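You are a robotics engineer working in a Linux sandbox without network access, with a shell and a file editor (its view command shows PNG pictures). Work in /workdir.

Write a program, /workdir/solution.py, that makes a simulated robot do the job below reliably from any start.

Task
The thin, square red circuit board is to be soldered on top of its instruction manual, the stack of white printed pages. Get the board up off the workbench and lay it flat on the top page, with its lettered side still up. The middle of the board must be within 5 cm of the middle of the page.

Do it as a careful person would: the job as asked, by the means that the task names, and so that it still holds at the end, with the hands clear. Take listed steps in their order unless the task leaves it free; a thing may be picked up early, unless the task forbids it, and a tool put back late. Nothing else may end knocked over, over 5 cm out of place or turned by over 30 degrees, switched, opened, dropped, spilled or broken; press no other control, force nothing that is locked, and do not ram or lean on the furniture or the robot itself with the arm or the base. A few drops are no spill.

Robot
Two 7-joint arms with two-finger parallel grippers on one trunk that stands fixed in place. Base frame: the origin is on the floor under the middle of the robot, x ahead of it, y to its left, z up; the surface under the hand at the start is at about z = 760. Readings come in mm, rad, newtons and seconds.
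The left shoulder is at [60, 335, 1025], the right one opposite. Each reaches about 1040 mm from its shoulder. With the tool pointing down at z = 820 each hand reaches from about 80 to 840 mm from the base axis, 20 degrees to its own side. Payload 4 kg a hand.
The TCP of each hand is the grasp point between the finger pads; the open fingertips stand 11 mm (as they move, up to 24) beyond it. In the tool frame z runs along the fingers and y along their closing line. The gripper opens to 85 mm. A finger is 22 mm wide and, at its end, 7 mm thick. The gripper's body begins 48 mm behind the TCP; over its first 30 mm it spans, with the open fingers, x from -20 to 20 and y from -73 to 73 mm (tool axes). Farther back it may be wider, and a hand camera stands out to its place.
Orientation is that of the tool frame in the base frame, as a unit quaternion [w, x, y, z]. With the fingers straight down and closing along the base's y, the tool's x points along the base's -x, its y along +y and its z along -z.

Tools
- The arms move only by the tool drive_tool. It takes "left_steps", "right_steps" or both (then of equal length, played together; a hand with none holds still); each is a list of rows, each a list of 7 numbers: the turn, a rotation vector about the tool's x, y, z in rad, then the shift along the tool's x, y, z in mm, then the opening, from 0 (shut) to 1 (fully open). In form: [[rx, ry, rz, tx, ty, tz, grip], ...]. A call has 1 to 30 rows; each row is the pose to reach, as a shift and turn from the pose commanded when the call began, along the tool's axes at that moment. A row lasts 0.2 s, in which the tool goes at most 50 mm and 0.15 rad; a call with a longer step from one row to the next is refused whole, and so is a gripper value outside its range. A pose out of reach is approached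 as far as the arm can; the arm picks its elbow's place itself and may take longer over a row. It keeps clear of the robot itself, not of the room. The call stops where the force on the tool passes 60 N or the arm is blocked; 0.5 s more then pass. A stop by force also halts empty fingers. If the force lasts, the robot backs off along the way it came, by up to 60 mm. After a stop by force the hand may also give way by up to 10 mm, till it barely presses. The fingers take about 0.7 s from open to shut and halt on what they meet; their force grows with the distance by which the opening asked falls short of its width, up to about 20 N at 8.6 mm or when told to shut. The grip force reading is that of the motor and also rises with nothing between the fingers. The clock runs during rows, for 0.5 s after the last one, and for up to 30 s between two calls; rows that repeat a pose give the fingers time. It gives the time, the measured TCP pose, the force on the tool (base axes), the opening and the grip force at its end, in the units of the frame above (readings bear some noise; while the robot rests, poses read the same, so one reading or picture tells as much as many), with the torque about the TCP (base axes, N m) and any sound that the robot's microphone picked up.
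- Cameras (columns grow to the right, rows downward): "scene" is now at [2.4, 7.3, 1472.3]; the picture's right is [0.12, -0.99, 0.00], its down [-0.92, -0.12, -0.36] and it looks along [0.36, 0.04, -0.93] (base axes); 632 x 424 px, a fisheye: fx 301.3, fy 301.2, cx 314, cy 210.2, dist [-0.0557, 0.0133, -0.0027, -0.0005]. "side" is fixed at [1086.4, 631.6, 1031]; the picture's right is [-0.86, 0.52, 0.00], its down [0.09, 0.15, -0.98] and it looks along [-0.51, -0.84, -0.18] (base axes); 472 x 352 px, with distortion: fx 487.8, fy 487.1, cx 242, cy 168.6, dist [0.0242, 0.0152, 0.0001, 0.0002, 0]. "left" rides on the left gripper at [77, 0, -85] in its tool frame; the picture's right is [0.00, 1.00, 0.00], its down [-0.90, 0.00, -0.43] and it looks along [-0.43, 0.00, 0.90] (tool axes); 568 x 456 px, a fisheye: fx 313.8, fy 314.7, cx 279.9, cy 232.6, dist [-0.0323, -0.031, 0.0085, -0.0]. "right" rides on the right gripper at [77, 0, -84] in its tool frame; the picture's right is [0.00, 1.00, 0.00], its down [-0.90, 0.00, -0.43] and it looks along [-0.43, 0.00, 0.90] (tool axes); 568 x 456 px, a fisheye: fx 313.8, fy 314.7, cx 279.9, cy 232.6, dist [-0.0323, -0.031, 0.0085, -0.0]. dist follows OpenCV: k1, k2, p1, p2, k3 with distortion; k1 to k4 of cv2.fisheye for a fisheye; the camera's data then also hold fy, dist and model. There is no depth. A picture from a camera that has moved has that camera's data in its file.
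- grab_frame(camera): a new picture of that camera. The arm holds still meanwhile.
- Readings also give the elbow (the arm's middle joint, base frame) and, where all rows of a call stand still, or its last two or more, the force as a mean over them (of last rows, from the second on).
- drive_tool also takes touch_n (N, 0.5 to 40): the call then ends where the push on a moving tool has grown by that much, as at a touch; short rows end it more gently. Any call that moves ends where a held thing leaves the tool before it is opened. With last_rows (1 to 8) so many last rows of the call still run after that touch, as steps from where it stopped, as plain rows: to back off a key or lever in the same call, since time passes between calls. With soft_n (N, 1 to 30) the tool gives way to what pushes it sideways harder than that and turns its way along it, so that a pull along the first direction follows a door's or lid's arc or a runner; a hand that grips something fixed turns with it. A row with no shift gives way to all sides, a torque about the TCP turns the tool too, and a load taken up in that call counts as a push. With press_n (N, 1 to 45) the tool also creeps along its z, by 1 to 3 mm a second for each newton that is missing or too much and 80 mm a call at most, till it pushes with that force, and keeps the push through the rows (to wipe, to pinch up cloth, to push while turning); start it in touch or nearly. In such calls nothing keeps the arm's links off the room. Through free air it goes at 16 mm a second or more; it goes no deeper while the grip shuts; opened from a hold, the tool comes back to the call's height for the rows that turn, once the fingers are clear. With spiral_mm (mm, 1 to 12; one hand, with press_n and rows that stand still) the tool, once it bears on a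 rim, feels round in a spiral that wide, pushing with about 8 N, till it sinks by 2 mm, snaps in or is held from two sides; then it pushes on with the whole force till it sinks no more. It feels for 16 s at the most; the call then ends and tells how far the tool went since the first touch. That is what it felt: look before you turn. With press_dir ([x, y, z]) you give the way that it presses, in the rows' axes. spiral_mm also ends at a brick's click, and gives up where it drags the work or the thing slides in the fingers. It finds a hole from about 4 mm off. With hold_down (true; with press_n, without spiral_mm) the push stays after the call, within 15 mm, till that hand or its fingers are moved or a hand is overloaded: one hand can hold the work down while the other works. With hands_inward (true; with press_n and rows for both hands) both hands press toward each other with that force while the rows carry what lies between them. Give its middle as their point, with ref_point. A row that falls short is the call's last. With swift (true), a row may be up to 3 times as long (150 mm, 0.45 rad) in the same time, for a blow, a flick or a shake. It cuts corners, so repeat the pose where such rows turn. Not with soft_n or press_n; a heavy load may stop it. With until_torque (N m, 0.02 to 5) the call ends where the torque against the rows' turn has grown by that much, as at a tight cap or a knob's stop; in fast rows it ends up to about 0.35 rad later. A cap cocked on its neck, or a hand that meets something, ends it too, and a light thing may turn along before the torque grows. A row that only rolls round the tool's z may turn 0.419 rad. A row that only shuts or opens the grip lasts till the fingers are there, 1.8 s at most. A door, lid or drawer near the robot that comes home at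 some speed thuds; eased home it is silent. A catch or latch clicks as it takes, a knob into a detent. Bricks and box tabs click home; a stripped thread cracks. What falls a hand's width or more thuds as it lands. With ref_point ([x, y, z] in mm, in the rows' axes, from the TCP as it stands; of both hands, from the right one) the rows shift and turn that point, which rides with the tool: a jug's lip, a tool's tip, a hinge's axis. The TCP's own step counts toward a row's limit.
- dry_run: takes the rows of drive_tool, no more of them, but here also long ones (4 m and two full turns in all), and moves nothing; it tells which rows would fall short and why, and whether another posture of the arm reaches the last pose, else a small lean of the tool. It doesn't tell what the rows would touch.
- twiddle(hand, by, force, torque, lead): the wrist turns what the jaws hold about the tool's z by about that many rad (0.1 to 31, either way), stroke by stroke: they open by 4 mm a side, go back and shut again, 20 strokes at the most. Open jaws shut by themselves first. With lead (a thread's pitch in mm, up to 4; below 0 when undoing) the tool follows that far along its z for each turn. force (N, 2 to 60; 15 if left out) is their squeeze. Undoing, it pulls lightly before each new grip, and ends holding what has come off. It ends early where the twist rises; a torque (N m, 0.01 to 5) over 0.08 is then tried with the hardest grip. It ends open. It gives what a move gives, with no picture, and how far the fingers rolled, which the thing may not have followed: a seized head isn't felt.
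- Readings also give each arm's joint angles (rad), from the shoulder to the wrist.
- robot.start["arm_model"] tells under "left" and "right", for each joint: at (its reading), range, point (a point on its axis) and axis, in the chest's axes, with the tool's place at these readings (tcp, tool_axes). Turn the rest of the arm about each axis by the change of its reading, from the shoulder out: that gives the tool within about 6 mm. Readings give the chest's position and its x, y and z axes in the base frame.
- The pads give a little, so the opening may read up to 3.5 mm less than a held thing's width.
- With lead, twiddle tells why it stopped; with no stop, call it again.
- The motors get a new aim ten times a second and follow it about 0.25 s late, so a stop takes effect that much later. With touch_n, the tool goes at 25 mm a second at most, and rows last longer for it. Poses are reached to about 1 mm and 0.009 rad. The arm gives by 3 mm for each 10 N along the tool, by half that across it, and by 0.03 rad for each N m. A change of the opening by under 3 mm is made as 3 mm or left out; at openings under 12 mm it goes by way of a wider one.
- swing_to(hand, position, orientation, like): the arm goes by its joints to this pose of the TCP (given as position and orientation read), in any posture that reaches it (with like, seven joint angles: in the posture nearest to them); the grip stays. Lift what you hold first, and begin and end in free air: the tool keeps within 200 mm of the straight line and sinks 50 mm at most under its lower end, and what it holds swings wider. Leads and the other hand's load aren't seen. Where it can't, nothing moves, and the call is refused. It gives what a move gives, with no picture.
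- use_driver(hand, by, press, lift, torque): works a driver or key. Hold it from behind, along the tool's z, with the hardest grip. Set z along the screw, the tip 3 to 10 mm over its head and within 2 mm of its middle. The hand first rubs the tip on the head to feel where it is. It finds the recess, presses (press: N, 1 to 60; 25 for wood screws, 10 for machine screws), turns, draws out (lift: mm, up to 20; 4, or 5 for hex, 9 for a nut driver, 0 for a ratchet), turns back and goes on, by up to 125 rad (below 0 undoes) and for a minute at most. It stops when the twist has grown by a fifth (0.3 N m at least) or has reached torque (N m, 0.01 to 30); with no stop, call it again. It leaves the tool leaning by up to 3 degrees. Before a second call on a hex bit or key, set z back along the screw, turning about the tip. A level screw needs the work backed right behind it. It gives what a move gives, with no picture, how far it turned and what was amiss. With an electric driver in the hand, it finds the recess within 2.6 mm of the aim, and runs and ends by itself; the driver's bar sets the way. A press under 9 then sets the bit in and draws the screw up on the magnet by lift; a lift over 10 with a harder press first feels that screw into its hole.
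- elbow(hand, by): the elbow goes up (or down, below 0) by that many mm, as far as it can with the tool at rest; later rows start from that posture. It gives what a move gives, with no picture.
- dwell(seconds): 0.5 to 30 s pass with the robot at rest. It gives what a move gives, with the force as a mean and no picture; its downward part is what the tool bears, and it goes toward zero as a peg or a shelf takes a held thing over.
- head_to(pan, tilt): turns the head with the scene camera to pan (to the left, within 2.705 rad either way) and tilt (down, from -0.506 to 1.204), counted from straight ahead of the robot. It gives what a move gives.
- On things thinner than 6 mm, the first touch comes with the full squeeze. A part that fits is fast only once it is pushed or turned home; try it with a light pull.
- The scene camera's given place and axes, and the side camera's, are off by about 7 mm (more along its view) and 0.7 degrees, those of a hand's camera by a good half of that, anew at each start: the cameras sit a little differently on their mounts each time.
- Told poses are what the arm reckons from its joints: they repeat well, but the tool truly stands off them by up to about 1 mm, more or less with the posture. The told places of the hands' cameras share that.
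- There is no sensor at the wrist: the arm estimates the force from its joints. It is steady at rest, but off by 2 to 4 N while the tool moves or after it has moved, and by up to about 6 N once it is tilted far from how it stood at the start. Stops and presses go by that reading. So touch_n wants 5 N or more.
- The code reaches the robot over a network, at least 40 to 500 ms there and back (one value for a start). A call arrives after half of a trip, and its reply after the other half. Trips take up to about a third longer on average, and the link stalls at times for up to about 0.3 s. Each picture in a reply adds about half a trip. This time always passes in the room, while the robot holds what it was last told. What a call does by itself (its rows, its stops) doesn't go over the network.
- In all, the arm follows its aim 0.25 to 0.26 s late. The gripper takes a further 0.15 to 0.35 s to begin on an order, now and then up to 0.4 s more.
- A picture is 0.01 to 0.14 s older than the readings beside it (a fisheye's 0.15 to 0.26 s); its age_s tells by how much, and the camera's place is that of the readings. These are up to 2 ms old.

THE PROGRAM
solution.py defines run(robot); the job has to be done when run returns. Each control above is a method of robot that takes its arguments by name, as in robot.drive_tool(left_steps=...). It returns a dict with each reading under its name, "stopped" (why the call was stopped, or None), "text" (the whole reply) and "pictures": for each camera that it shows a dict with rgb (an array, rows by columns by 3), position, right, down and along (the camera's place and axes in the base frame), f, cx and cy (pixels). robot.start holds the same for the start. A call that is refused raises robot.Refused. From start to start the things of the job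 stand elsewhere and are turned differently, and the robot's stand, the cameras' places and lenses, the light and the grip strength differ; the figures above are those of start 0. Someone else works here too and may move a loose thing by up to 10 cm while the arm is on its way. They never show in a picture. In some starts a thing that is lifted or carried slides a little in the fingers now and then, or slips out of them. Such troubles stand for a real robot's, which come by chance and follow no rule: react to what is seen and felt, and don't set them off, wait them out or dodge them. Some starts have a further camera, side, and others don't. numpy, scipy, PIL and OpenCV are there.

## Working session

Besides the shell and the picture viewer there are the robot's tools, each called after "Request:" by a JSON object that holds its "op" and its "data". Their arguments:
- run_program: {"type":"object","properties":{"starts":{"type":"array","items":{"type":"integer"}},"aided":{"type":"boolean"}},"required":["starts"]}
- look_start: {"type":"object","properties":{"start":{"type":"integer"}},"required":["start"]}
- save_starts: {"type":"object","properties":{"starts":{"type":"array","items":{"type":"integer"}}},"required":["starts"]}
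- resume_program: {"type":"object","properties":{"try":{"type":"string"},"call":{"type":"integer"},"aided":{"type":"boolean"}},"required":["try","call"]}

Start 0 reads:
clock: 0.0
left_position: [525.2, 139.8, 1005.1]
left_orientation: [0.0, 0.0, 1.0, 0.0]
left_force: [0.0, 0.0, 0.0]
left_wrist_torque: [0.0, 0.0, 0.0]
left_finger_gap: 85.3
left_grip_force: 0.1
left_joint angles: [-0.03, 0.599, -0.742, 1.321, 0.4, 1.37, 2.44]
left_elbow: [292.9, 344.0, 1375.1]
right_position: [510.5, -186.5, 1025.2]
right_orientation: [0.0, 0.001, 1.0, 0.0]
right_force: [0.0, 0.0, 0.0]
right_wrist_torque: [0.0, 0.0, 0.0]
right_finger_gap: 85.3
right_grip_force: 0.1
right_joint angles: [-0.188, 0.538, -0.831, 1.384, 0.394, 1.389, 2.499]
right_elbow: [266.0, -377.1, 1389.1]
chest position: [0.1, 0.1, 1025.0]
chest axes: [[1.0, -0.0002, 0.0], [0.0002, 1.0, 0.0], [0.0, 0.0, 1.0]]
head pan, tilt: [0.124, 1.201]
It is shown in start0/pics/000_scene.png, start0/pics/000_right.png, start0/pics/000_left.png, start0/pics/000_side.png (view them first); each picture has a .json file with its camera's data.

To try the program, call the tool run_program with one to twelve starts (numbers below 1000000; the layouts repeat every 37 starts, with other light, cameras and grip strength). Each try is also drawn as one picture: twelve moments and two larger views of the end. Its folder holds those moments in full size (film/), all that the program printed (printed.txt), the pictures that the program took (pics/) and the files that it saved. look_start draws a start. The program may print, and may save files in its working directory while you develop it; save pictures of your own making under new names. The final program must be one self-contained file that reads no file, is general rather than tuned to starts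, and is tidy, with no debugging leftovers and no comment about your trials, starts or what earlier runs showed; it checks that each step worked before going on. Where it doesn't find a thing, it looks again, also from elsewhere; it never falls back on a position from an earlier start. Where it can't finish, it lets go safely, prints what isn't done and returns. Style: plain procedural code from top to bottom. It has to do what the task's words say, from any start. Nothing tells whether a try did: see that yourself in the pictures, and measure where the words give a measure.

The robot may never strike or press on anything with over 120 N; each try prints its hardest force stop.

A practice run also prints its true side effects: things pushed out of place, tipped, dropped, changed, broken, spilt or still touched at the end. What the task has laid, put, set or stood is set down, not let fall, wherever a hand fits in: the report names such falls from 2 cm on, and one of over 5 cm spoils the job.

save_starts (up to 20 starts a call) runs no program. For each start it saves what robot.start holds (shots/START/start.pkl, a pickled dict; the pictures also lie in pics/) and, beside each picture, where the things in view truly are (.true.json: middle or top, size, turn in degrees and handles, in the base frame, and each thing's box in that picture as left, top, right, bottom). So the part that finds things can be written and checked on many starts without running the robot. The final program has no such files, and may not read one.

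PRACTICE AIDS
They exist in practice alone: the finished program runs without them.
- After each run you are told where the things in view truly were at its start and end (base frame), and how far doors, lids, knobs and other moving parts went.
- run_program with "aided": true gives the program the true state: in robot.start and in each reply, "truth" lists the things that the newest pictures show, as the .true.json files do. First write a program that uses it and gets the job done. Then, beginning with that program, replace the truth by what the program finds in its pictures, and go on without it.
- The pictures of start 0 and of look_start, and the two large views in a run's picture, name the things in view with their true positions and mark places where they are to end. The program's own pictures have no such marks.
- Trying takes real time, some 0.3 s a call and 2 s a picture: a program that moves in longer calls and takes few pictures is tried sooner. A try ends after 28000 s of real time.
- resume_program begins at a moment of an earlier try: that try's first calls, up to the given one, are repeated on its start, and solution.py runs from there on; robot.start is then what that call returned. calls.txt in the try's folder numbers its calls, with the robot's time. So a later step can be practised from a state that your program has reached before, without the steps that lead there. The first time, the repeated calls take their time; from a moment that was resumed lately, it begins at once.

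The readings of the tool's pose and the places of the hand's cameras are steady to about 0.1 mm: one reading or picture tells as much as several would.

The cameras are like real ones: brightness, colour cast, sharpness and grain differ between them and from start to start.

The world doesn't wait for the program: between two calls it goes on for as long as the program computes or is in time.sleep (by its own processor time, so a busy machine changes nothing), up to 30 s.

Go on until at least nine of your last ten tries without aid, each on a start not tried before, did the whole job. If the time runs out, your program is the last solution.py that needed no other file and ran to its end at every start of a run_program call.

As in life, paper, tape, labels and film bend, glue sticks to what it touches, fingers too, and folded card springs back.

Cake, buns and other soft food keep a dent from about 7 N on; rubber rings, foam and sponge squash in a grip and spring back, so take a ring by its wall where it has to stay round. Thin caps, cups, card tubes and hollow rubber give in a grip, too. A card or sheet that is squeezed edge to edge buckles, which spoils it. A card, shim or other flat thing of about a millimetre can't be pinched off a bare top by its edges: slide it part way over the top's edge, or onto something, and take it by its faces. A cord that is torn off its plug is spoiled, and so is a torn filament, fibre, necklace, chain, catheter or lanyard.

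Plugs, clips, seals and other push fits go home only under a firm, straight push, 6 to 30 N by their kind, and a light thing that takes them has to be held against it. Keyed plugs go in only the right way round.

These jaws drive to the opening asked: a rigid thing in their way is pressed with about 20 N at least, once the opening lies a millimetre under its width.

```bash
cd /workdir; ls -laR . | head -50; cat start0/pics/*.json
```

```text
.:
total 16
drwxr-xr-x  4 agent agent 4096 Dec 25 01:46 .
drwxr-xr-x 22 root  root  4096 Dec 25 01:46 ..
drwxr-xr-x  2 agent agent 4096 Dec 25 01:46 pics
drwxr-xr-x  3 agent agent 4096 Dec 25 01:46 start0

./pics:
total 8
drwxr-xr-x 2 agent agent 4096 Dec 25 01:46 .
drwxr-xr-x 4 agent agent 4096 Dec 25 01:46 ..

./start0:
total 12
drwxr-xr-x 3 agent agent 4096 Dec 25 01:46 .
drwxr-xr-x 4 agent agent 4096 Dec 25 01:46 ..
drwxr-xr-x 2 agent agent 4096 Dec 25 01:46 pics

./start0/pics:
total 1292
drwxr-xr-x 2 agent agent   4096 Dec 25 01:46 .
drwxr-xr-x 3 agent agent   4096 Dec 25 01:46 ..
-rw-r--r-- 1 agent agent    267 Jan  1  1970 000_left.json
-rw-r--r-- 1 agent agent 327908 Jan  1  1970 000_left.png
-rw-r--r-- 1 agent agent    263 Jan  1  1970 000_right.json
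-rw-r--r-- 1 agent agent 372658 Jan  1  1970 000_right.png
-rw-r--r-- 1 agent agent    268 Jan  1  1970 000_scene.json
-rw-r--r-- 1 agent agent 329716 Jan  1  1970 000_scene.png
-rw-r--r-- 1 agent agent    274 Jan  1  1970 000_side.json
-rw-r--r-- 1 agent agent 261886 Jan  1  1970 000_side.png
{"position": [447.3, 140.0, 1090.7], "right": [0.0011, 1.0, 0.0013], "down": [0.9032, -0.0015, 0.4294], "along": [0.4294, 0.0006, -0.9032], "f": 313.8, "cx": 279.9, "cy": 232.6, "fy": 314.7, "dist": [-0.0323, -0.031, 0.0085, -0.0], "model": "fisheye", "age_s": 0.202}{"position": [434.2, -186.7, 1110.0], "right": [0.0016, 1.0, 0.0008], "down": [0.903, -0.0018, 0.4296], "along": [0.4296, 0.0, -0.903], "f": 313.8, "cx": 279.9, "cy": 232.6, "fy": 314.7, "dist": [-0.0323, -0.031, 0.0085, -0.0], "model": "fisheye", "age_s": 0.225}{"position": [2.4, 7.3, 1472.3], "right": [0.124, -0.9923, 0.0], "down": [-0.9248, -0.1156, -0.3624], "along": [0.3596, 0.0449, -0.932], "f": 301.3, "cx": 314.0, "cy": 210.2, "fy": 301.2, "dist": [-0.0557, 0.0133, -0.0027, -0.0005], "model": "fisheye", "age_s": 0.213}{"position": [1086.4, 631.6, 1031.0], "right": [-0.8551, 0.5185, 0.0], "down": [0.0912, 0.1503, -0.9844], "along": [-0.5105, -0.8417, -0.1758], "f": 487.8, "cx": 242.0, "cy": 168.6, "fy": 487.1, "dist": [0.0242, 0.0152, 0.0001, 0.0002, 0], "model": "radial", "age_s": 0.099}
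```

View /workdir/start0/pics/000_scene.png

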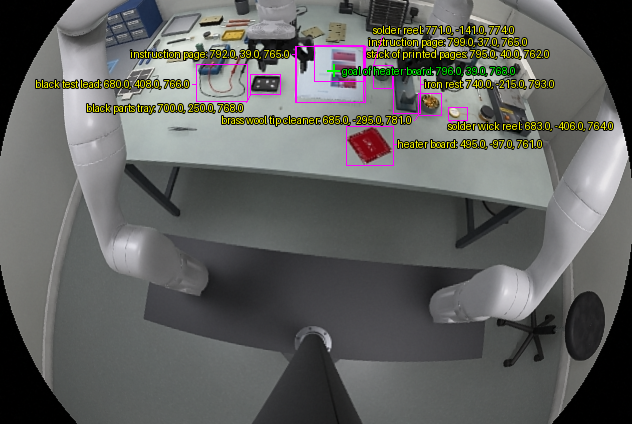

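View /workdir/start0/pics/000_right.png

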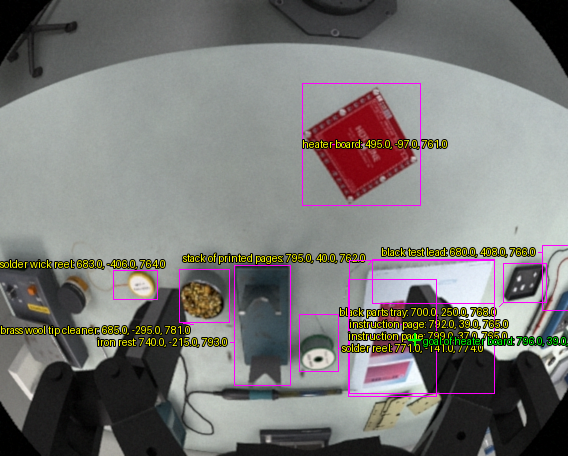

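View /workdir/start0/pics/000_left.png

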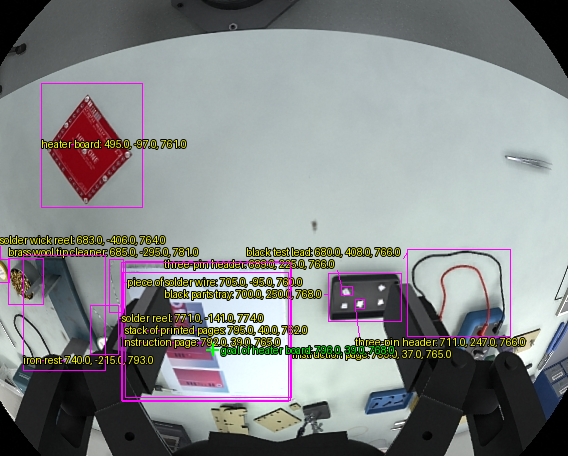

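View /workdir/start0/pics/000_side.png

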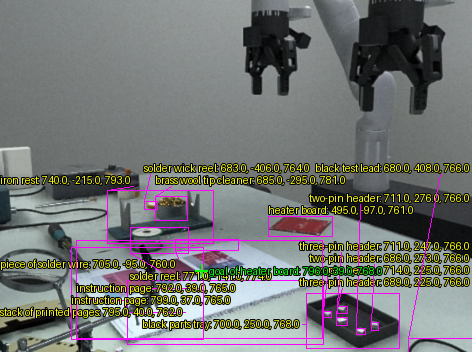

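Request:
{"op": "save_starts", "data": {"starts": [0,1,2,3,4,5,6,7,8,9,10,11,12,13,14,15,16,17,18,19]}}

```text
shots/0: start.pkl, pics/000_scene.true.json, pics/000_right.true.json, pics/000_left.true.json, pics/000_side.true.json
shots/1: start.pkl, pics/000_scene.true.json, pics/000_right.true.json, pics/000_left.true.json, pics/000_side.true.json
shots/2: start.pkl, pics/000_scene.true.json, pics/000_right.true.json, pics/000_left.true.json, pics/000_side.true.json
shots/3: start.pkl, pics/000_scene.true.json, pics/000_right.true.json, pics/000_left.true.json, pics/000_side.true.json
shots/4: start.pkl, pics/000_scene.true.json, pics/000_right.true.json, pics/000_left.true.json, pics/000_side.true.json
shots/5: start.pkl, pics/000_scene.true.json, pics/000_right.true.json, pics/000_left.true.json, pics/000_side.true.json
shots/6: start.pkl, pics/000_scene.true.json, pics/000_right.true.json, pics/000_left.true.json, pics/000_side.true.json
shots/7: start.pkl, pics/000_scene.true.json, pics/000_right.true.json, pics/000_left.true.json, pics/000_side.true.json
shots/8: start.pkl, pics/000_scene.true.json, pics/000_right.true.json, pics/000_left.true.json, pics/000_side.true.json
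shots/9: start.pkl, pics/000_scene.true.json, pics/000_right.true.json, pics/000_left.true.json, pics/000_side.true.json
shots/10: start.pkl, pics/000_scene.true.json, pics/000_right.true.json, pics/000_left.true.json, pics/000_side.true.json
shots/11: start.pkl, pics/000_scene.true.json, pics/000_right.true.json, pics/000_left.true.json, pics/000_side.true.json
shots/12: start.pkl, pics/000_scene.true.json, pics/000_right.true.json, pics/000_left.true.json, pics/000_side.true.json
shots/13: start.pkl, pics/000_scene.true.json, pics/000_right.true.json, pics/000_left.true.json, pics/000_side.true.json
shots/14: start.pkl, pics/000_scene.true.json, pics/000_right.true.json, pics/000_left.true.json, pics/000_side.true.json
shots/15: start.pkl, pics/000_scene.true.json, pics/000_right.true.json, pics/000_left.true.json, pics/000_side.true.json
shots/16: start.pkl, pics/000_scene.true.json, pics/000_right.true.json, pics/000_left.true.json, pics/000_side.true.json
shots/17: start.pkl, pics/000_scene.true.json, pics/000_right.true.json, pics/000_left.true.json, pics/000_side.true.json
shots/18: start.pkl, pics/000_scene.true.json, pics/000_right.true.json, pics/000_left.true.json, pics/000_side.true.json
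shots/19: start.pkl, pics/000_scene.true.json, pics/000_right.true.json, pics/000_left.true.json, pics/000_side.true.json
```

```bash
cd /workdir; cat shots/0/pics/000_scene.true.json; echo; python3 -c "
import pickle
s=pickle.load(open('shots/0/start.pkl','rb'))
for k,v in s.items():
    if k=='pictures':
        for c,p in v.items(): print(c,{a:(b if a!='rgb' else b.shape) for a,b in p.items()})
    else: print(k,repr(v))
"; nproc; free -g; python3 -c "import cv2,scipy,numpy;print(cv2.__version__,scipy.__version__,numpy.__version__)"; pip list 2>/dev/null
```

```text
{"time_s": 0.0, "things": [{"name": "heater board", "centre": [495.0, -97.0, 761.0], "size": [100.0, 100.0, 2.0], "yaw": -145.0, "tilt": 0, "foot_top_z": [760.0, 762.0], "box": [346, 126, 393, 165]}, {"name": "stack of printed pages", "centre": [795.0, 40.0, 762.0], "size": [281.0, 219.0, 5.0], "yaw": -178.0, "tilt": 0, "foot_top_z": [760.0, 765.0], "box": [295, 46, 363, 102]}, {"name": "three-pin header", "centre": [689.0, 225.0, 766.0], "size": [11.0, 11.0, 4.0], "yaw": 31.0, "tilt": 0, "foot_top_z": [764.0, 768.0]}, {"name": "two-pin header", "centre": [714.0, 225.0, 766.0], "size": [7.0, 11.0, 4.0], "yaw": -90.0, "tilt": 0, "foot_top_z": [764.0, 768.0]}, {"name": "black parts tray", "centre": [700.0, 250.0, 768.0], "size": [90.0, 65.0, 16.0], "yaw": -90.0, "tilt": 0, "foot_top_z": [760.0, 776.0], "box": [250, 74, 280, 94]}, {"name": "two-pin header", "centre": [686.0, 273.0, 766.0], "size": [7.0, 11.0, 4.0], "yaw": -43.0, "tilt": 0, "foot_top_z": [764.0, 768.0]}, {"name": "three-pin header", "centre": [711.0, 247.0, 766.0], "size": [11.0, 11.0, 4.0], "yaw": -6.0, "tilt": 0, "foot_top_z": [764.0, 768.0]}, {"name": "brass wool tip cleaner", "centre": [685.0, -295.0, 781.0], "size": [64.0, 64.0, 42.0],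 "yaw": -90.0, "tilt": 0, "foot_top_z": [760.0, 802.0], "box": [418, 93, 441, 115]}, {"name": "two-pin header", "centre": [711.0, 276.0, 766.0], "size": [7.0, 11.0, 4.0], "yaw": -80.0, "tilt": 0, "foot_top_z": [764.0, 768.0]}, {"name": "piece of solder wire", "centre": [705.0, -95.0, 760.0], "size": [120.0, 18.0, 1.0], "yaw": -2.0, "tilt": 0, "foot_top_z": [760.0, 761.0]}, {"name": "iron rest", "centre": [740.0, -215.0, 793.0], "size": [70.0, 190.0, 67.0], "yaw": -90.0, "tilt": 0, "foot_top_z": [760.0, 827.0], "box": [393, 69, 420, 113]}, {"name": "solder wick reel", "centre": [683.0, -406.0, 764.0], "size": [76.0, 44.0, 9.0], "yaw": -80.0, "tilt": 0, "foot_top_z": [760.0, 769.0], "box": [448, 107, 467, 120]}, {"name": "instruction page", "centre": [792.0, 39.0, 765.0], "corners": [[936.0, -64.0, 765.0], [927.0, 152.0, 765.0], [648.0, 141.0, 765.0], [657.0, -75.0, 765.0]], "top_z": 765.0, "own_corners": [[927.0, 152.0, 765.0], [648.0, 141.0, 765.0], [657.0, -75.0, 765.0], [936.0, -64.0, 765.0]], "lies_open": 1.0, "box": [296, 46, 365, 102]}, {"name": "instruction page", "centre": [799.0, 37.0, 765.0], "corners": [[942.0, -66.0, 765.0], [935.0, 150.0, 765.0], [655.0, 140.0, 765.0], [663.0, -75.0, 765.0]], "top_z": 765.0, "own_corners": [[935.0, 150.0, 765.0], [655.0, 140.0, 765.0], [663.0, -75.0, 765.0], [942.0, -66.0, 765.0]], "lies_open": 1.0, "box": [314, 45, 364, 81]}, {"name": "solder reel", "centre": [771.0, -141.0, 774.0], "size": [113.0, 51.0, 28.0], "yaw": -168.0, "tilt": 0, "foot_top_z": [760.0, 788.0], "box": [373, 65, 392, 88]}, {"name": "black test lead", "centre": [680.0, 408.0, 766.0], "corners": [[749.0, 350.0, 766.0], [750.0, 498.0, 800.0], [666.0, 477.0, 762.0], [654.0, 321.0, 762.0]], "top_z": 800.0, "box": [196, 64, 247, 101]}]}
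stopped None
text 'clock: 0.0\nleft_position: [525.2, 139.8, 1005.1]\nleft_orientation: [0.0, 0.0, 1.0, 0.0]\nleft_force: [0.0, 0.0, 0.0]\nleft_wrist_torque: [0.0, 0.0, 0.0]\nleft_finger_gap: 85.3\nleft_grip_force: 0.1\nleft_joint angles: [-0.03, 0.599, -0.742, 1.321, 0.4, 1.37, 2.44]\nleft_elbow: [292.9, 344.0, 1375.1]\nright_position: [510.5, -186.5, 1025.2]\nright_orientation: [0.0, 0.001, 1.0, 0.0]\nright_force: [0.0, 0.0, 0.0]\nright_wrist_torque: [0.0, 0.0, 0.0]\nright_finger_gap: 85.3\nright_grip_force: 0.1\nright_joint angles: [-0.188, 0.538, -0.831, 1.384, 0.394, 1.389, 2.499]\nright_elbow: [266.0, -377.1, 1389.1]\nchest position: [0.1, 0.1, 1025.0]\nchest axes: [[1.0, -0.0002, 0.0], [0.0002, 1.0, 0.0], [0.0, 0.0, 1.0]]\nhead pan, tilt: [0.124, 1.201]'
clock 0.0
left_position [525.2, 139.8, 1005.1]
left_orientation [0.0, 0.0, 1.0, 0.0]
left_force [0.0, 0.0, 0.0]
left_wrist_torque [0.0, 0.0, 0.0]
left_finger_gap 85.3
left_grip_force 0.1
left_joint angles [-0.03, 0.599, -0.742, 1.321, 0.4, 1.37, 2.44]
left_elbow [292.9, 344.0, 1375.1]
right_position [510.5, -186.5, 1025.2]
right_orientation [0.0, 0.001, 1.0, 0.0]
right_force [0.0, 0.0, 0.0]
right_wrist_torque [0.0, 0.0, 0.0]
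right_finger_gap 85.3
right_grip_force 0.1
right_joint angles [-0.188, 0.538, -0.831, 1.384, 0.394, 1.389, 2.499]
right_elbow [266.0, -377.1, 1389.1]
chest position [0.1, 0.1, 1025.0]
chest axes [[1.0, -0.0002, 0.0], [0.0002, 1.0, 0.0], [0.0, 0.0, 1.0]]
head pan, tilt [0.124, 1.201]
scene {'position': array([   2.4,    7.3, 1472.3]), 'right': array([ 0.124 , -0.9923,  0.    ]), 'down': array([-0.9248, -0.1156, -0.3624]), 'along': array([ 0.3596,  0.0449, -0.932 ]), 'f': 301.3, 'cx': 314.0, 'cy': 210.2, 'fy': 301.2, 'dist': array([-0.0557,  0.0133, -0.0027, -0.0005]), 'model': 'fisheye', 'age_s': 0.213, 'rgb': (424, 632, 3)}
right {'position': array([ 434.2, -186.7, 1110. ]), 'right': array([1.6e-03, 1.0e+00, 8.0e-04]), 'down': array([ 0.903 , -0.0018,  0.4296]), 'along': array([ 0.4296,  0.    , -0.903 ]), 'f': 313.8, 'cx': 279.9, 'cy': 232.6, 'fy': 314.7, 'dist': array([-0.0323, -0.031 ,  0.0085, -0.    ]), 'model': 'fisheye', 'age_s': 0.225, 'rgb': (456, 568, 3)}
left {'position': array([ 447.3,  140. , 1090.7]), 'right': array([0.0011, 1.    , 0.0013]), 'down': array([ 0.9032, -0.0015,  0.4294]), 'along': array([ 4.294e-01,  6.000e-04, -9.032e-01]), 'f': 313.8, 'cx': 279.9, 'cy': 232.6, 'fy': 314.7, 'dist': array([-0.0323, -0.031 ,  0.0085, -0.    ]), 'model': 'fisheye', 'age_s': 0.202, 'rgb': (456, 568, 3)}
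side {'position': array([1086.4,  631.6, 1031. ]), 'right': array([-0.8551,  0.5185,  0.    ]), 'down': array([ 0.0912,  0.1503, -0.9844]), 'along': array([-0.5105, -0.8417, -0.1758]), 'f': 487.8, 'cx': 242.0, 'cy': 168.6, 'fy': 487.1, 'dist': array([0.0242, 0.0152, 0.0001, 0.0002, 0.    ]), 'model': 'radial', 'age_s': 0.099, 'rgb': (352, 472, 3)}
arm_model {'left': {'at': [-0.02932, 0.59917, -0.74176, 1.32121, 0.4002, 1.37061, 2.43962], 'range': [[-3.05433, 3.05433], [-2.19911, 2.19911], [-3.05433, 3.05433], [0.03491, 2.53073], [-3.05433, 3.05433], [-2.04204, 2.04204], [-3.05433, 3.05433]], 'point': [[60.0, 330.0, -128.4], [59.8, 335.4, 0.0], [178.2, 345.2, 173.7], [293.4, 343.9, 349.9], [445.9, 207.1, 310.9], [525.1, 140.0, 289.8], [525.0, 139.9, 122.4]], 'axis': [[0.0, 0.0, -1.0], [-0.0293, 0.9996, 0.0], [0.5637, 0.0165, 0.8258], [0.5361, 0.7533, -0.381], [0.7482, -0.633, -0.1989], [0.6461, 0.7633, 0.0008], [0.0005, 0.0007, -1.0]], 'slides': [False, False, False, False, False, False, False], 'tcp': [525.1, 140.0, -19.7], 'tool_axes': [[-1.0, 0.0005, -0.0005], [0.0005, 1.0, 0.0007], [0.0005, 0.0007, -1.0]]}, 'right': {'at': [-0.18797, 0.53721, -0.83078, 1.3837, 0.3941, 1.38981, 2.49879], 'range': [[-3.05433, 3.05433], [-2.19911, 2.19911], [-3.05433, 3.05433], [0.03491, 2.53073], [-3.05433, 3.05433], [-2.04204, 2.04204], [-3.05433, 3.05433]], 'point': [[60.0, -330.0, -128.4], [59.0, -335.3, 0.0], [163.6, -361.7, 180.7], [266.2, -376.8, 363.9], [427.3, -249.2, 329.0], [510.7, -186.7, 310.0], [510.7, -186.4, 142.5]], 'axis': [[0.0, 0.0, 1.0], [0.1869, 0.9824, 0.0], [-0.5027, 0.0957, -0.8591], [-0.4972, 0.781, 0.3779], [-0.7883, -0.5886, 0.1792], [-0.5983, 0.8013, 0.0002], [-0.0005, -0.0006, 1.0]], 'slides': [False, False, False, False, False, False, False], 'tcp': [510.7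, -186.3, 0.5], 'tool_axes': [[-1.0, 0.0015, -0.0005], [0.0015, 1.0, 0.0006], [0.0005, 0.0006, -1.0]]}}
2
               total        used        free      shared  buff/cache   available
Mem:               3           0           3           0           0           3
Swap:              0           0           0
4.12.0 1.16.1 2.3.5
```

Request:
{"op": "save_starts", "data": {"starts": [20,21,22,23,24,25]}}

```text
shots/20: start.pkl, pics/000_scene.true.json, pics/000_right.true.json, pics/000_left.true.json, pics/000_side.true.json
shots/21: start.pkl, pics/000_scene.true.json, pics/000_right.true.json, pics/000_left.true.json, pics/000_side.true.json
shots/22: start.pkl, pics/000_scene.true.json, pics/000_right.true.json, pics/000_left.true.json, pics/000_side.true.json
shots/23: start.pkl, pics/000_scene.true.json, pics/000_right.true.json, pics/000_left.true.json, pics/000_side.true.json
shots/24: start.pkl, pics/000_scene.true.json, pics/000_right.true.json, pics/000_left.true.json, pics/000_side.true.json
shots/25: start.pkl, pics/000_scene.true.json, pics/000_right.true.json, pics/000_left.true.json, pics/000_side.true.json
```

```bash
cd /workdir; cat > summ.py <<'E'
import pickle,json,glob,numpy as np
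from PIL import Image
for s in range(26):
    st=pickle.load(open(f'shots/{s}/start.pkl','rb'))
    th={}
    for f in glob.glob(f'shots/{s}/pics/*.true.json'):
        for t in json.load(open(f))['things']:
            th.setdefault(t['name'],[])
            if not any(u['centre']==t['centre'] for u in th[t['name']]): th[t['name']].append(t)
    b=th['heater board'][0]; p=th['stack of printed pages'][0]
    print(s,'B',b['centre'],b['size'],b['yaw'],'P',p['centre'],p['size'],p['yaw'],[t['centre'] for t in th['instruction page']],'L',st['left_position'],'R',st['right_position'],st['head pan, tilt'],list(st['pictures']), st['chest position'])
ims=[Image.fromarray(pickle.load(open(f'shots/{s}/start.pkl','rb'))['pictures']['scene']['rgb']) for s in range(26)]
print([i.size for i in ims])
for k in range(3):
    M=Image.new('RGB',(640*3,430*3))
    for i,im in enumerate(ims[k*9:k*9+9]): M.paste(im,(640*(i%3),430*(i//3)))
    M.save(f'm{k}.png')
E
python3 summ.py
```

```text
0 B [495.0, -97.0, 761.0] [100.0, 100.0, 2.0] -145.0 P [795.0, 40.0, 762.0] [281.0, 219.0, 5.0] -178.0 [[792.0, 39.0, 765.0], [799.0, 37.0, 765.0]] L [525.2, 139.8, 1005.1] R [510.5, -186.5, 1025.2] [0.124, 1.201] ['scene', 'right', 'left', 'side'] [0.1, 0.1, 1025.0]
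1 B [464.0, 216.0, 761.0] [100.0, 100.0, 2.0] 163.0 P [795.0, -10.0, 762.0] [281.0, 219.0, 5.0] -178.0 [[792.0, -11.0, 765.0]] L [561.5, 278.9, 971.5] R [532.9, -110.2, 965.0] [-0.182, 0.817] ['scene', 'right', 'left', 'side'] [0.0, -0.0, 1024.8]Traceback (most recent call last):
  File "/workdir/summ.py", line 11, in <module>
    print(s,'B',b['centre'],b['size'],b['yaw'],'P',p['centre'],p['size'],p['yaw'],[t['centre'] for t in th['instruction page']],'L',st['left_position'],'R',st['right_position'],st['head pan, tilt'],list(st['pictures']), st['chest position'])
                                                                                                        ~~^^^^^^^^^^^^^^^^^^^^
KeyError: 'instruction page'
```

View /workdir/m0.png

```text
The path /workdir/m0.png does not exist. Please provide a valid path.
```

```bash
cd /workdir; sed -i "s/th\['instruction page'\]/th.get('instruction page',[])/" summ.py; python3 summ.py
```

```text
0 B [495.0, -97.0, 761.0] [100.0, 100.0, 2.0] -145.0 P [795.0, 40.0, 762.0] [281.0, 219.0, 5.0] -178.0 [[792.0, 39.0, 765.0], [799.0, 37.0, 765.0]] L [525.2, 139.8, 1005.1] R [510.5, -186.5, 1025.2] [0.124, 1.201] ['scene', 'right', 'left', 'side'] [0.1, 0.1, 1025.0]
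1 B [464.0, 216.0, 761.0] [100.0, 100.0, 2.0] 163.0 P [795.0, -10.0, 762.0] [281.0, 219.0, 5.0] -178.0 [[792.0, -11.0, 765.0]] L [561.5, 278.9, 971.5] R [532.9, -110.2, 965.0] [-0.182, 0.817] ['scene', 'right', 'left', 'side'] [0.0, -0.0, 1024.8]
2 B [460.0, -101.0, 761.0] [100.0, 100.0, 2.0] 97.0 P [795.0, -60.0, 762.0] [281.0, 219.0, 5.0] -178.0 [] L [507.9, 192.9, 973.7] R [455.0, -297.7, 1044.5] [0.101, 0.745] ['scene', 'right', 'left', 'side'] [0.0, 0.1, 1024.7]
3 B [523.0, 97.0, 761.0] [100.0, 100.0, 2.0] 114.0 P [795.0, -10.0, 762.0] [281.0, 219.0, 5.0] -178.0 [] L [507.3, 193.6, 970.3] R [521.5, -153.1, 1021.8] [0.23, 0.85] ['scene', 'right', 'left', 'side'] [-0.0, 0.1, 1024.7]
4 B [426.0, -242.0, 761.0] [100.0, 100.0, 2.0] -177.0 P [745.0, -60.0, 762.0] [281.0, 219.0, 5.0] -178.0 [[742.0, -61.0, 765.0]] L [457.5, 48.7, 998.3] R [516.2, -443.8, 973.7] [-0.225, 0.721] ['scene', 'right', 'left', 'side'] [-0.1, -0.0, 1024.7]
5 B [487.0, 98.0, 761.0] [100.0, 100.0, 2.0] 21.0 P [795.0, -10.0, 762.0] [281.0, 219.0, 5.0] -178.0 [[792.0, -11.0, 765.0]] L [473.4, 266.4, 1014.9] R [501.3, -209.5, 964.1] [0.326, 0.771] ['scene', 'right', 'left', 'side'] [0.0, 0.0, 1024.7]
6 B [493.0, -123.0, 761.0] [100.0, 100.0, 2.0] -89.0 P [745.0, -60.0, 762.0] [281.0, 219.0, 5.0] -178.0 [[742.0, -61.0, 765.0], [749.0, -63.0, 765.0]] L [530.3, 118.6, 944.1] R [455.7, -296.5, 1035.2] [0.442, 0.543] ['scene', 'right', 'left', 'side'] [-0.3, -0.1, 1024.8]
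7 B [481.0, 180.0, 761.0] [100.0, 100.0, 2.0] 17.0 P [745.0, -10.0, 762.0] [281.0, 219.0, 5.0] -178.0 [] L [565.7, 271.3, 957.2] R [531.0, -119.0, 965.8] [0.567, 1.082] ['scene', 'right', 'left', 'side'] [0.2, 0.1, 1024.6]
8 B [422.0, 185.0, 761.0] [100.0, 100.0, 2.0] -93.0 P [745.0, -10.0, 762.0] [281.0, 219.0, 5.0] -178.0 [[742.0, -11.0, 765.0], [749.0, -13.0, 765.0]] L [512.9, 324.9, 1047.9] R [524.9, -140.0, 997.5] [-0.443, 0.937] ['scene', 'right', 'left', 'side'] [-0.1, 0.0, 1024.8]
9 B [589.0, 122.0, 761.0] [100.0, 100.0, 2.0] -24.0 P [795.0, -59.0, 762.0] [281.0, 219.0, 5.0] -178.0 [[792.0, -61.0, 765.0], [799.0, -63.0, 765.0]] L [506.1, 197.9, 1016.7] R [523.5, -146.9, 973.7] [-0.532, 0.864] ['scene', 'right', 'left', 'side'] [-0.1, -0.0, 1024.8]
10 B [498.0, -24.0, 761.0] [100.0, 100.0, 2.0] -22.0 P [845.0, -59.0, 762.0] [281.0, 219.0, 5.0] -178.0 [] L [521.2, 153.8, 967.8] R [492.9, -228.5, 1027.7] [-0.091, 0.855] ['scene', 'right', 'left', 'side'] [-0.1, 0.0, 1024.9]
11 B [501.0, -74.0, 761.0] [100.0, 100.0, 2.0] 87.0 P [729.0, -39.0, 762.0] [281.0, 219.0, 5.0] -8.0 [[725.0, -35.0, 765.0], [732.0, -37.0, 765.0]] L [504.3, 202.2, 973.6] R [498.0, -217.7, 1030.6] [-0.251, 0.668] ['scene', 'right', 'left', 'side'] [-0.1, 0.1, 1024.8]
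12 B [491.0, -181.0, 761.0] [100.0, 100.0, 2.0] 128.0 P [795.0, 41.0, 762.0] [281.0, 219.0, 5.0] -178.0 [[792.0, 39.0, 765.0], [799.0, 37.0, 765.0]] L [516.7, 167.8, 972.1] R [484.4, -246.5, 1025.5] [-0.222, 1.201] ['scene', 'right', 'left', 'side'] [-0.0, 0.1, 1025.0]
13 B [503.0, 139.0, 761.0] [100.0, 100.0, 2.0] -28.0 P [740.0, 9.0, 762.0] [281.0, 219.0, 5.0] 172.0 [[737.0, 7.0, 765.0], [744.0, 5.0, 765.0]] L [453.0, 300.5, 1026.9] R [509.2, -189.1, 998.7] [0.579, 0.805] ['scene', 'right', 'left', 'side'] [0.1, 0.0, 1024.7]
14 B [537.0, 202.0, 761.0] [100.0, 100.0, 2.0] -92.0 P [722.0, -10.0, 762.0] [281.0, 219.0, 5.0] -1.0 [[718.0, -6.0, 765.0], [725.0, -8.0, 765.0]] L [466.5, 278.4, 1048.4] R [526.9, -133.1, 997.0] [0.079, 0.937] ['scene', 'right', 'left', 'side'] [-0.1, -0.1, 1024.9]
15 B [515.0, -78.0, 761.0] [100.0, 100.0, 2.0] 152.0 P [778.0, 19.0, 762.0] [281.0, 219.0, 5.0] 4.0 [[774.0, 22.0, 765.0], [781.0, 21.0, 765.0]] L [441.6, 129.9, 1044.6] R [510.3, -185.9, 956.4] [-0.494, 0.899] ['scene', 'right', 'left', 'side'] [-0.0, -0.1, 1024.9]
16 B [632.0, 224.0, 761.0] [100.0, 100.0, 2.0] -173.0 P [789.0, 42.0, 762.0] [281.0, 219.0, 5.0] -1.0 [[785.0, 46.0, 765.0]] L [514.1, 358.7, 971.6] R [453.5, -76.0, 1040.7] [-0.276, 0.991] ['scene', 'right', 'left', 'side'] [0.1, 0.1, 1025.0]
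17 B [571.0, -15.0, 761.0] [100.0, 100.0, 2.0] 172.0 P [845.0, -10.0, 762.0] [281.0, 219.0, 5.0] -178.0 [[842.0, -11.0, 765.0]] L [522.1, 152.9, 949.4] R [509.1, -189.8, 947.0] [-0.171, 0.649] ['scene', 'right', 'left', 'side'] [-0.1, 0.0, 1024.8]
18 B [379.0, -70.0, 761.0] [100.0, 100.0, 2.0] 67.0 P [689.0, 13.0, 762.0] [281.0, 219.0, 5.0] 175.0 [[686.0, 11.0, 765.0], [693.0, 9.0, 765.0]] L [512.2, 182.0, 1014.7] R [481.0, -254.1, 996.9] [-0.244, 0.661] ['scene', 'right', 'left', 'side'] [-0.1, 0.1, 1024.7]
19 B [529.0, -182.0, 761.0] [100.0, 100.0, 2.0] -98.0 P [795.0, -10.0, 762.0] [281.0, 219.0, 5.0] -178.0 [] L [448.5, 102.5, 1040.7] R [558.6, -284.5, 946.9] [-0.562, 0.965] ['scene', 'right', 'left', 'side'] [0.2, 0.1, 1024.7]
20 B [521.0, 155.0, 761.0] [100.0, 100.0, 2.0] 94.0 P [795.0, -60.0, 762.0] [281.0, 219.0, 5.0] -178.0 [] L [526.9, 320.2, 978.0] R [513.3, -177.8, 1011.5] [-0.459, 0.613] ['scene', 'right', 'left', 'side'] [-0.1, 0.1, 1025.0]
21 B [508.0, 57.0, 761.0] [100.0, 100.0, 2.0] 86.0 P [795.0, 40.0, 762.0] [281.0, 219.0, 5.0] -178.0 [] L [472.9, 267.2, 1046.8] R [511.1, -184.1, 1047.9] [-0.293, 0.848] ['scene', 'right', 'left', 'side'] [0.2, 0.1, 1024.9]
22 B [553.0, 176.0, 761.0] [100.0, 100.0, 2.0] -175.0 P [795.0, 40.0, 762.0] [281.0, 219.0, 5.0] -178.0 [] L [523.6, 278.5, 993.4] R [523.9, -144.0, 1033.4] [-0.014, 1.112] ['scene', 'right', 'left', 'side'] [0.0, -0.0, 1024.9]
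23 B [506.0, -196.0, 761.0] [100.0, 100.0, 2.0] -107.0 P [795.0, -10.0, 762.0] [281.0, 219.0, 5.0] -178.0 [[792.0, -11.0, 765.0], [799.0, -13.0, 765.0]] L [522.4, 150.9, 970.4] R [475.8, -263.3, 1042.4] [-0.168, 0.939] ['scene', 'right', 'left', 'side'] [0.0, 0.1, 1024.8]
24 B [481.0, -171.0, 761.0] [100.0, 100.0, 2.0] -2.0 P [845.0, -10.0, 762.0] [281.0, 219.0, 5.0] -178.0 [[842.0, -11.0, 765.0]] L [533.7, 101.4, 972.9] R [505.7, -367.0, 947.1] [0.401, 0.688] ['scene', 'right', 'left', 'side'] [0.1, 0.0, 1024.8]
25 B [483.0, 145.0, 761.0] [100.0, 100.0, 2.0] -55.0 P [745.0, -10.0, 762.0] [281.0, 219.0, 5.0] -178.0 [] L [541.0, 316.6, 966.3] R [525.7, -137.9, 983.3] [0.499, 1.201] ['scene', 'right', 'left', 'side'] [-0.0, -0.2, 1024.8]
[(632, 424), (632, 424), (632, 424), (632, 424), (632, 424), (632, 424), (632, 424), (632, 424), (632, 424), (632, 424), (632, 424), (632, 424), (632, 424), (632, 424), (632, 424), (632, 424), (632, 424), (632, 424), (632, 424), (632, 424), (632, 424), (632, 424), (632, 424), (632, 424), (632, 424), (632, 424)]
```

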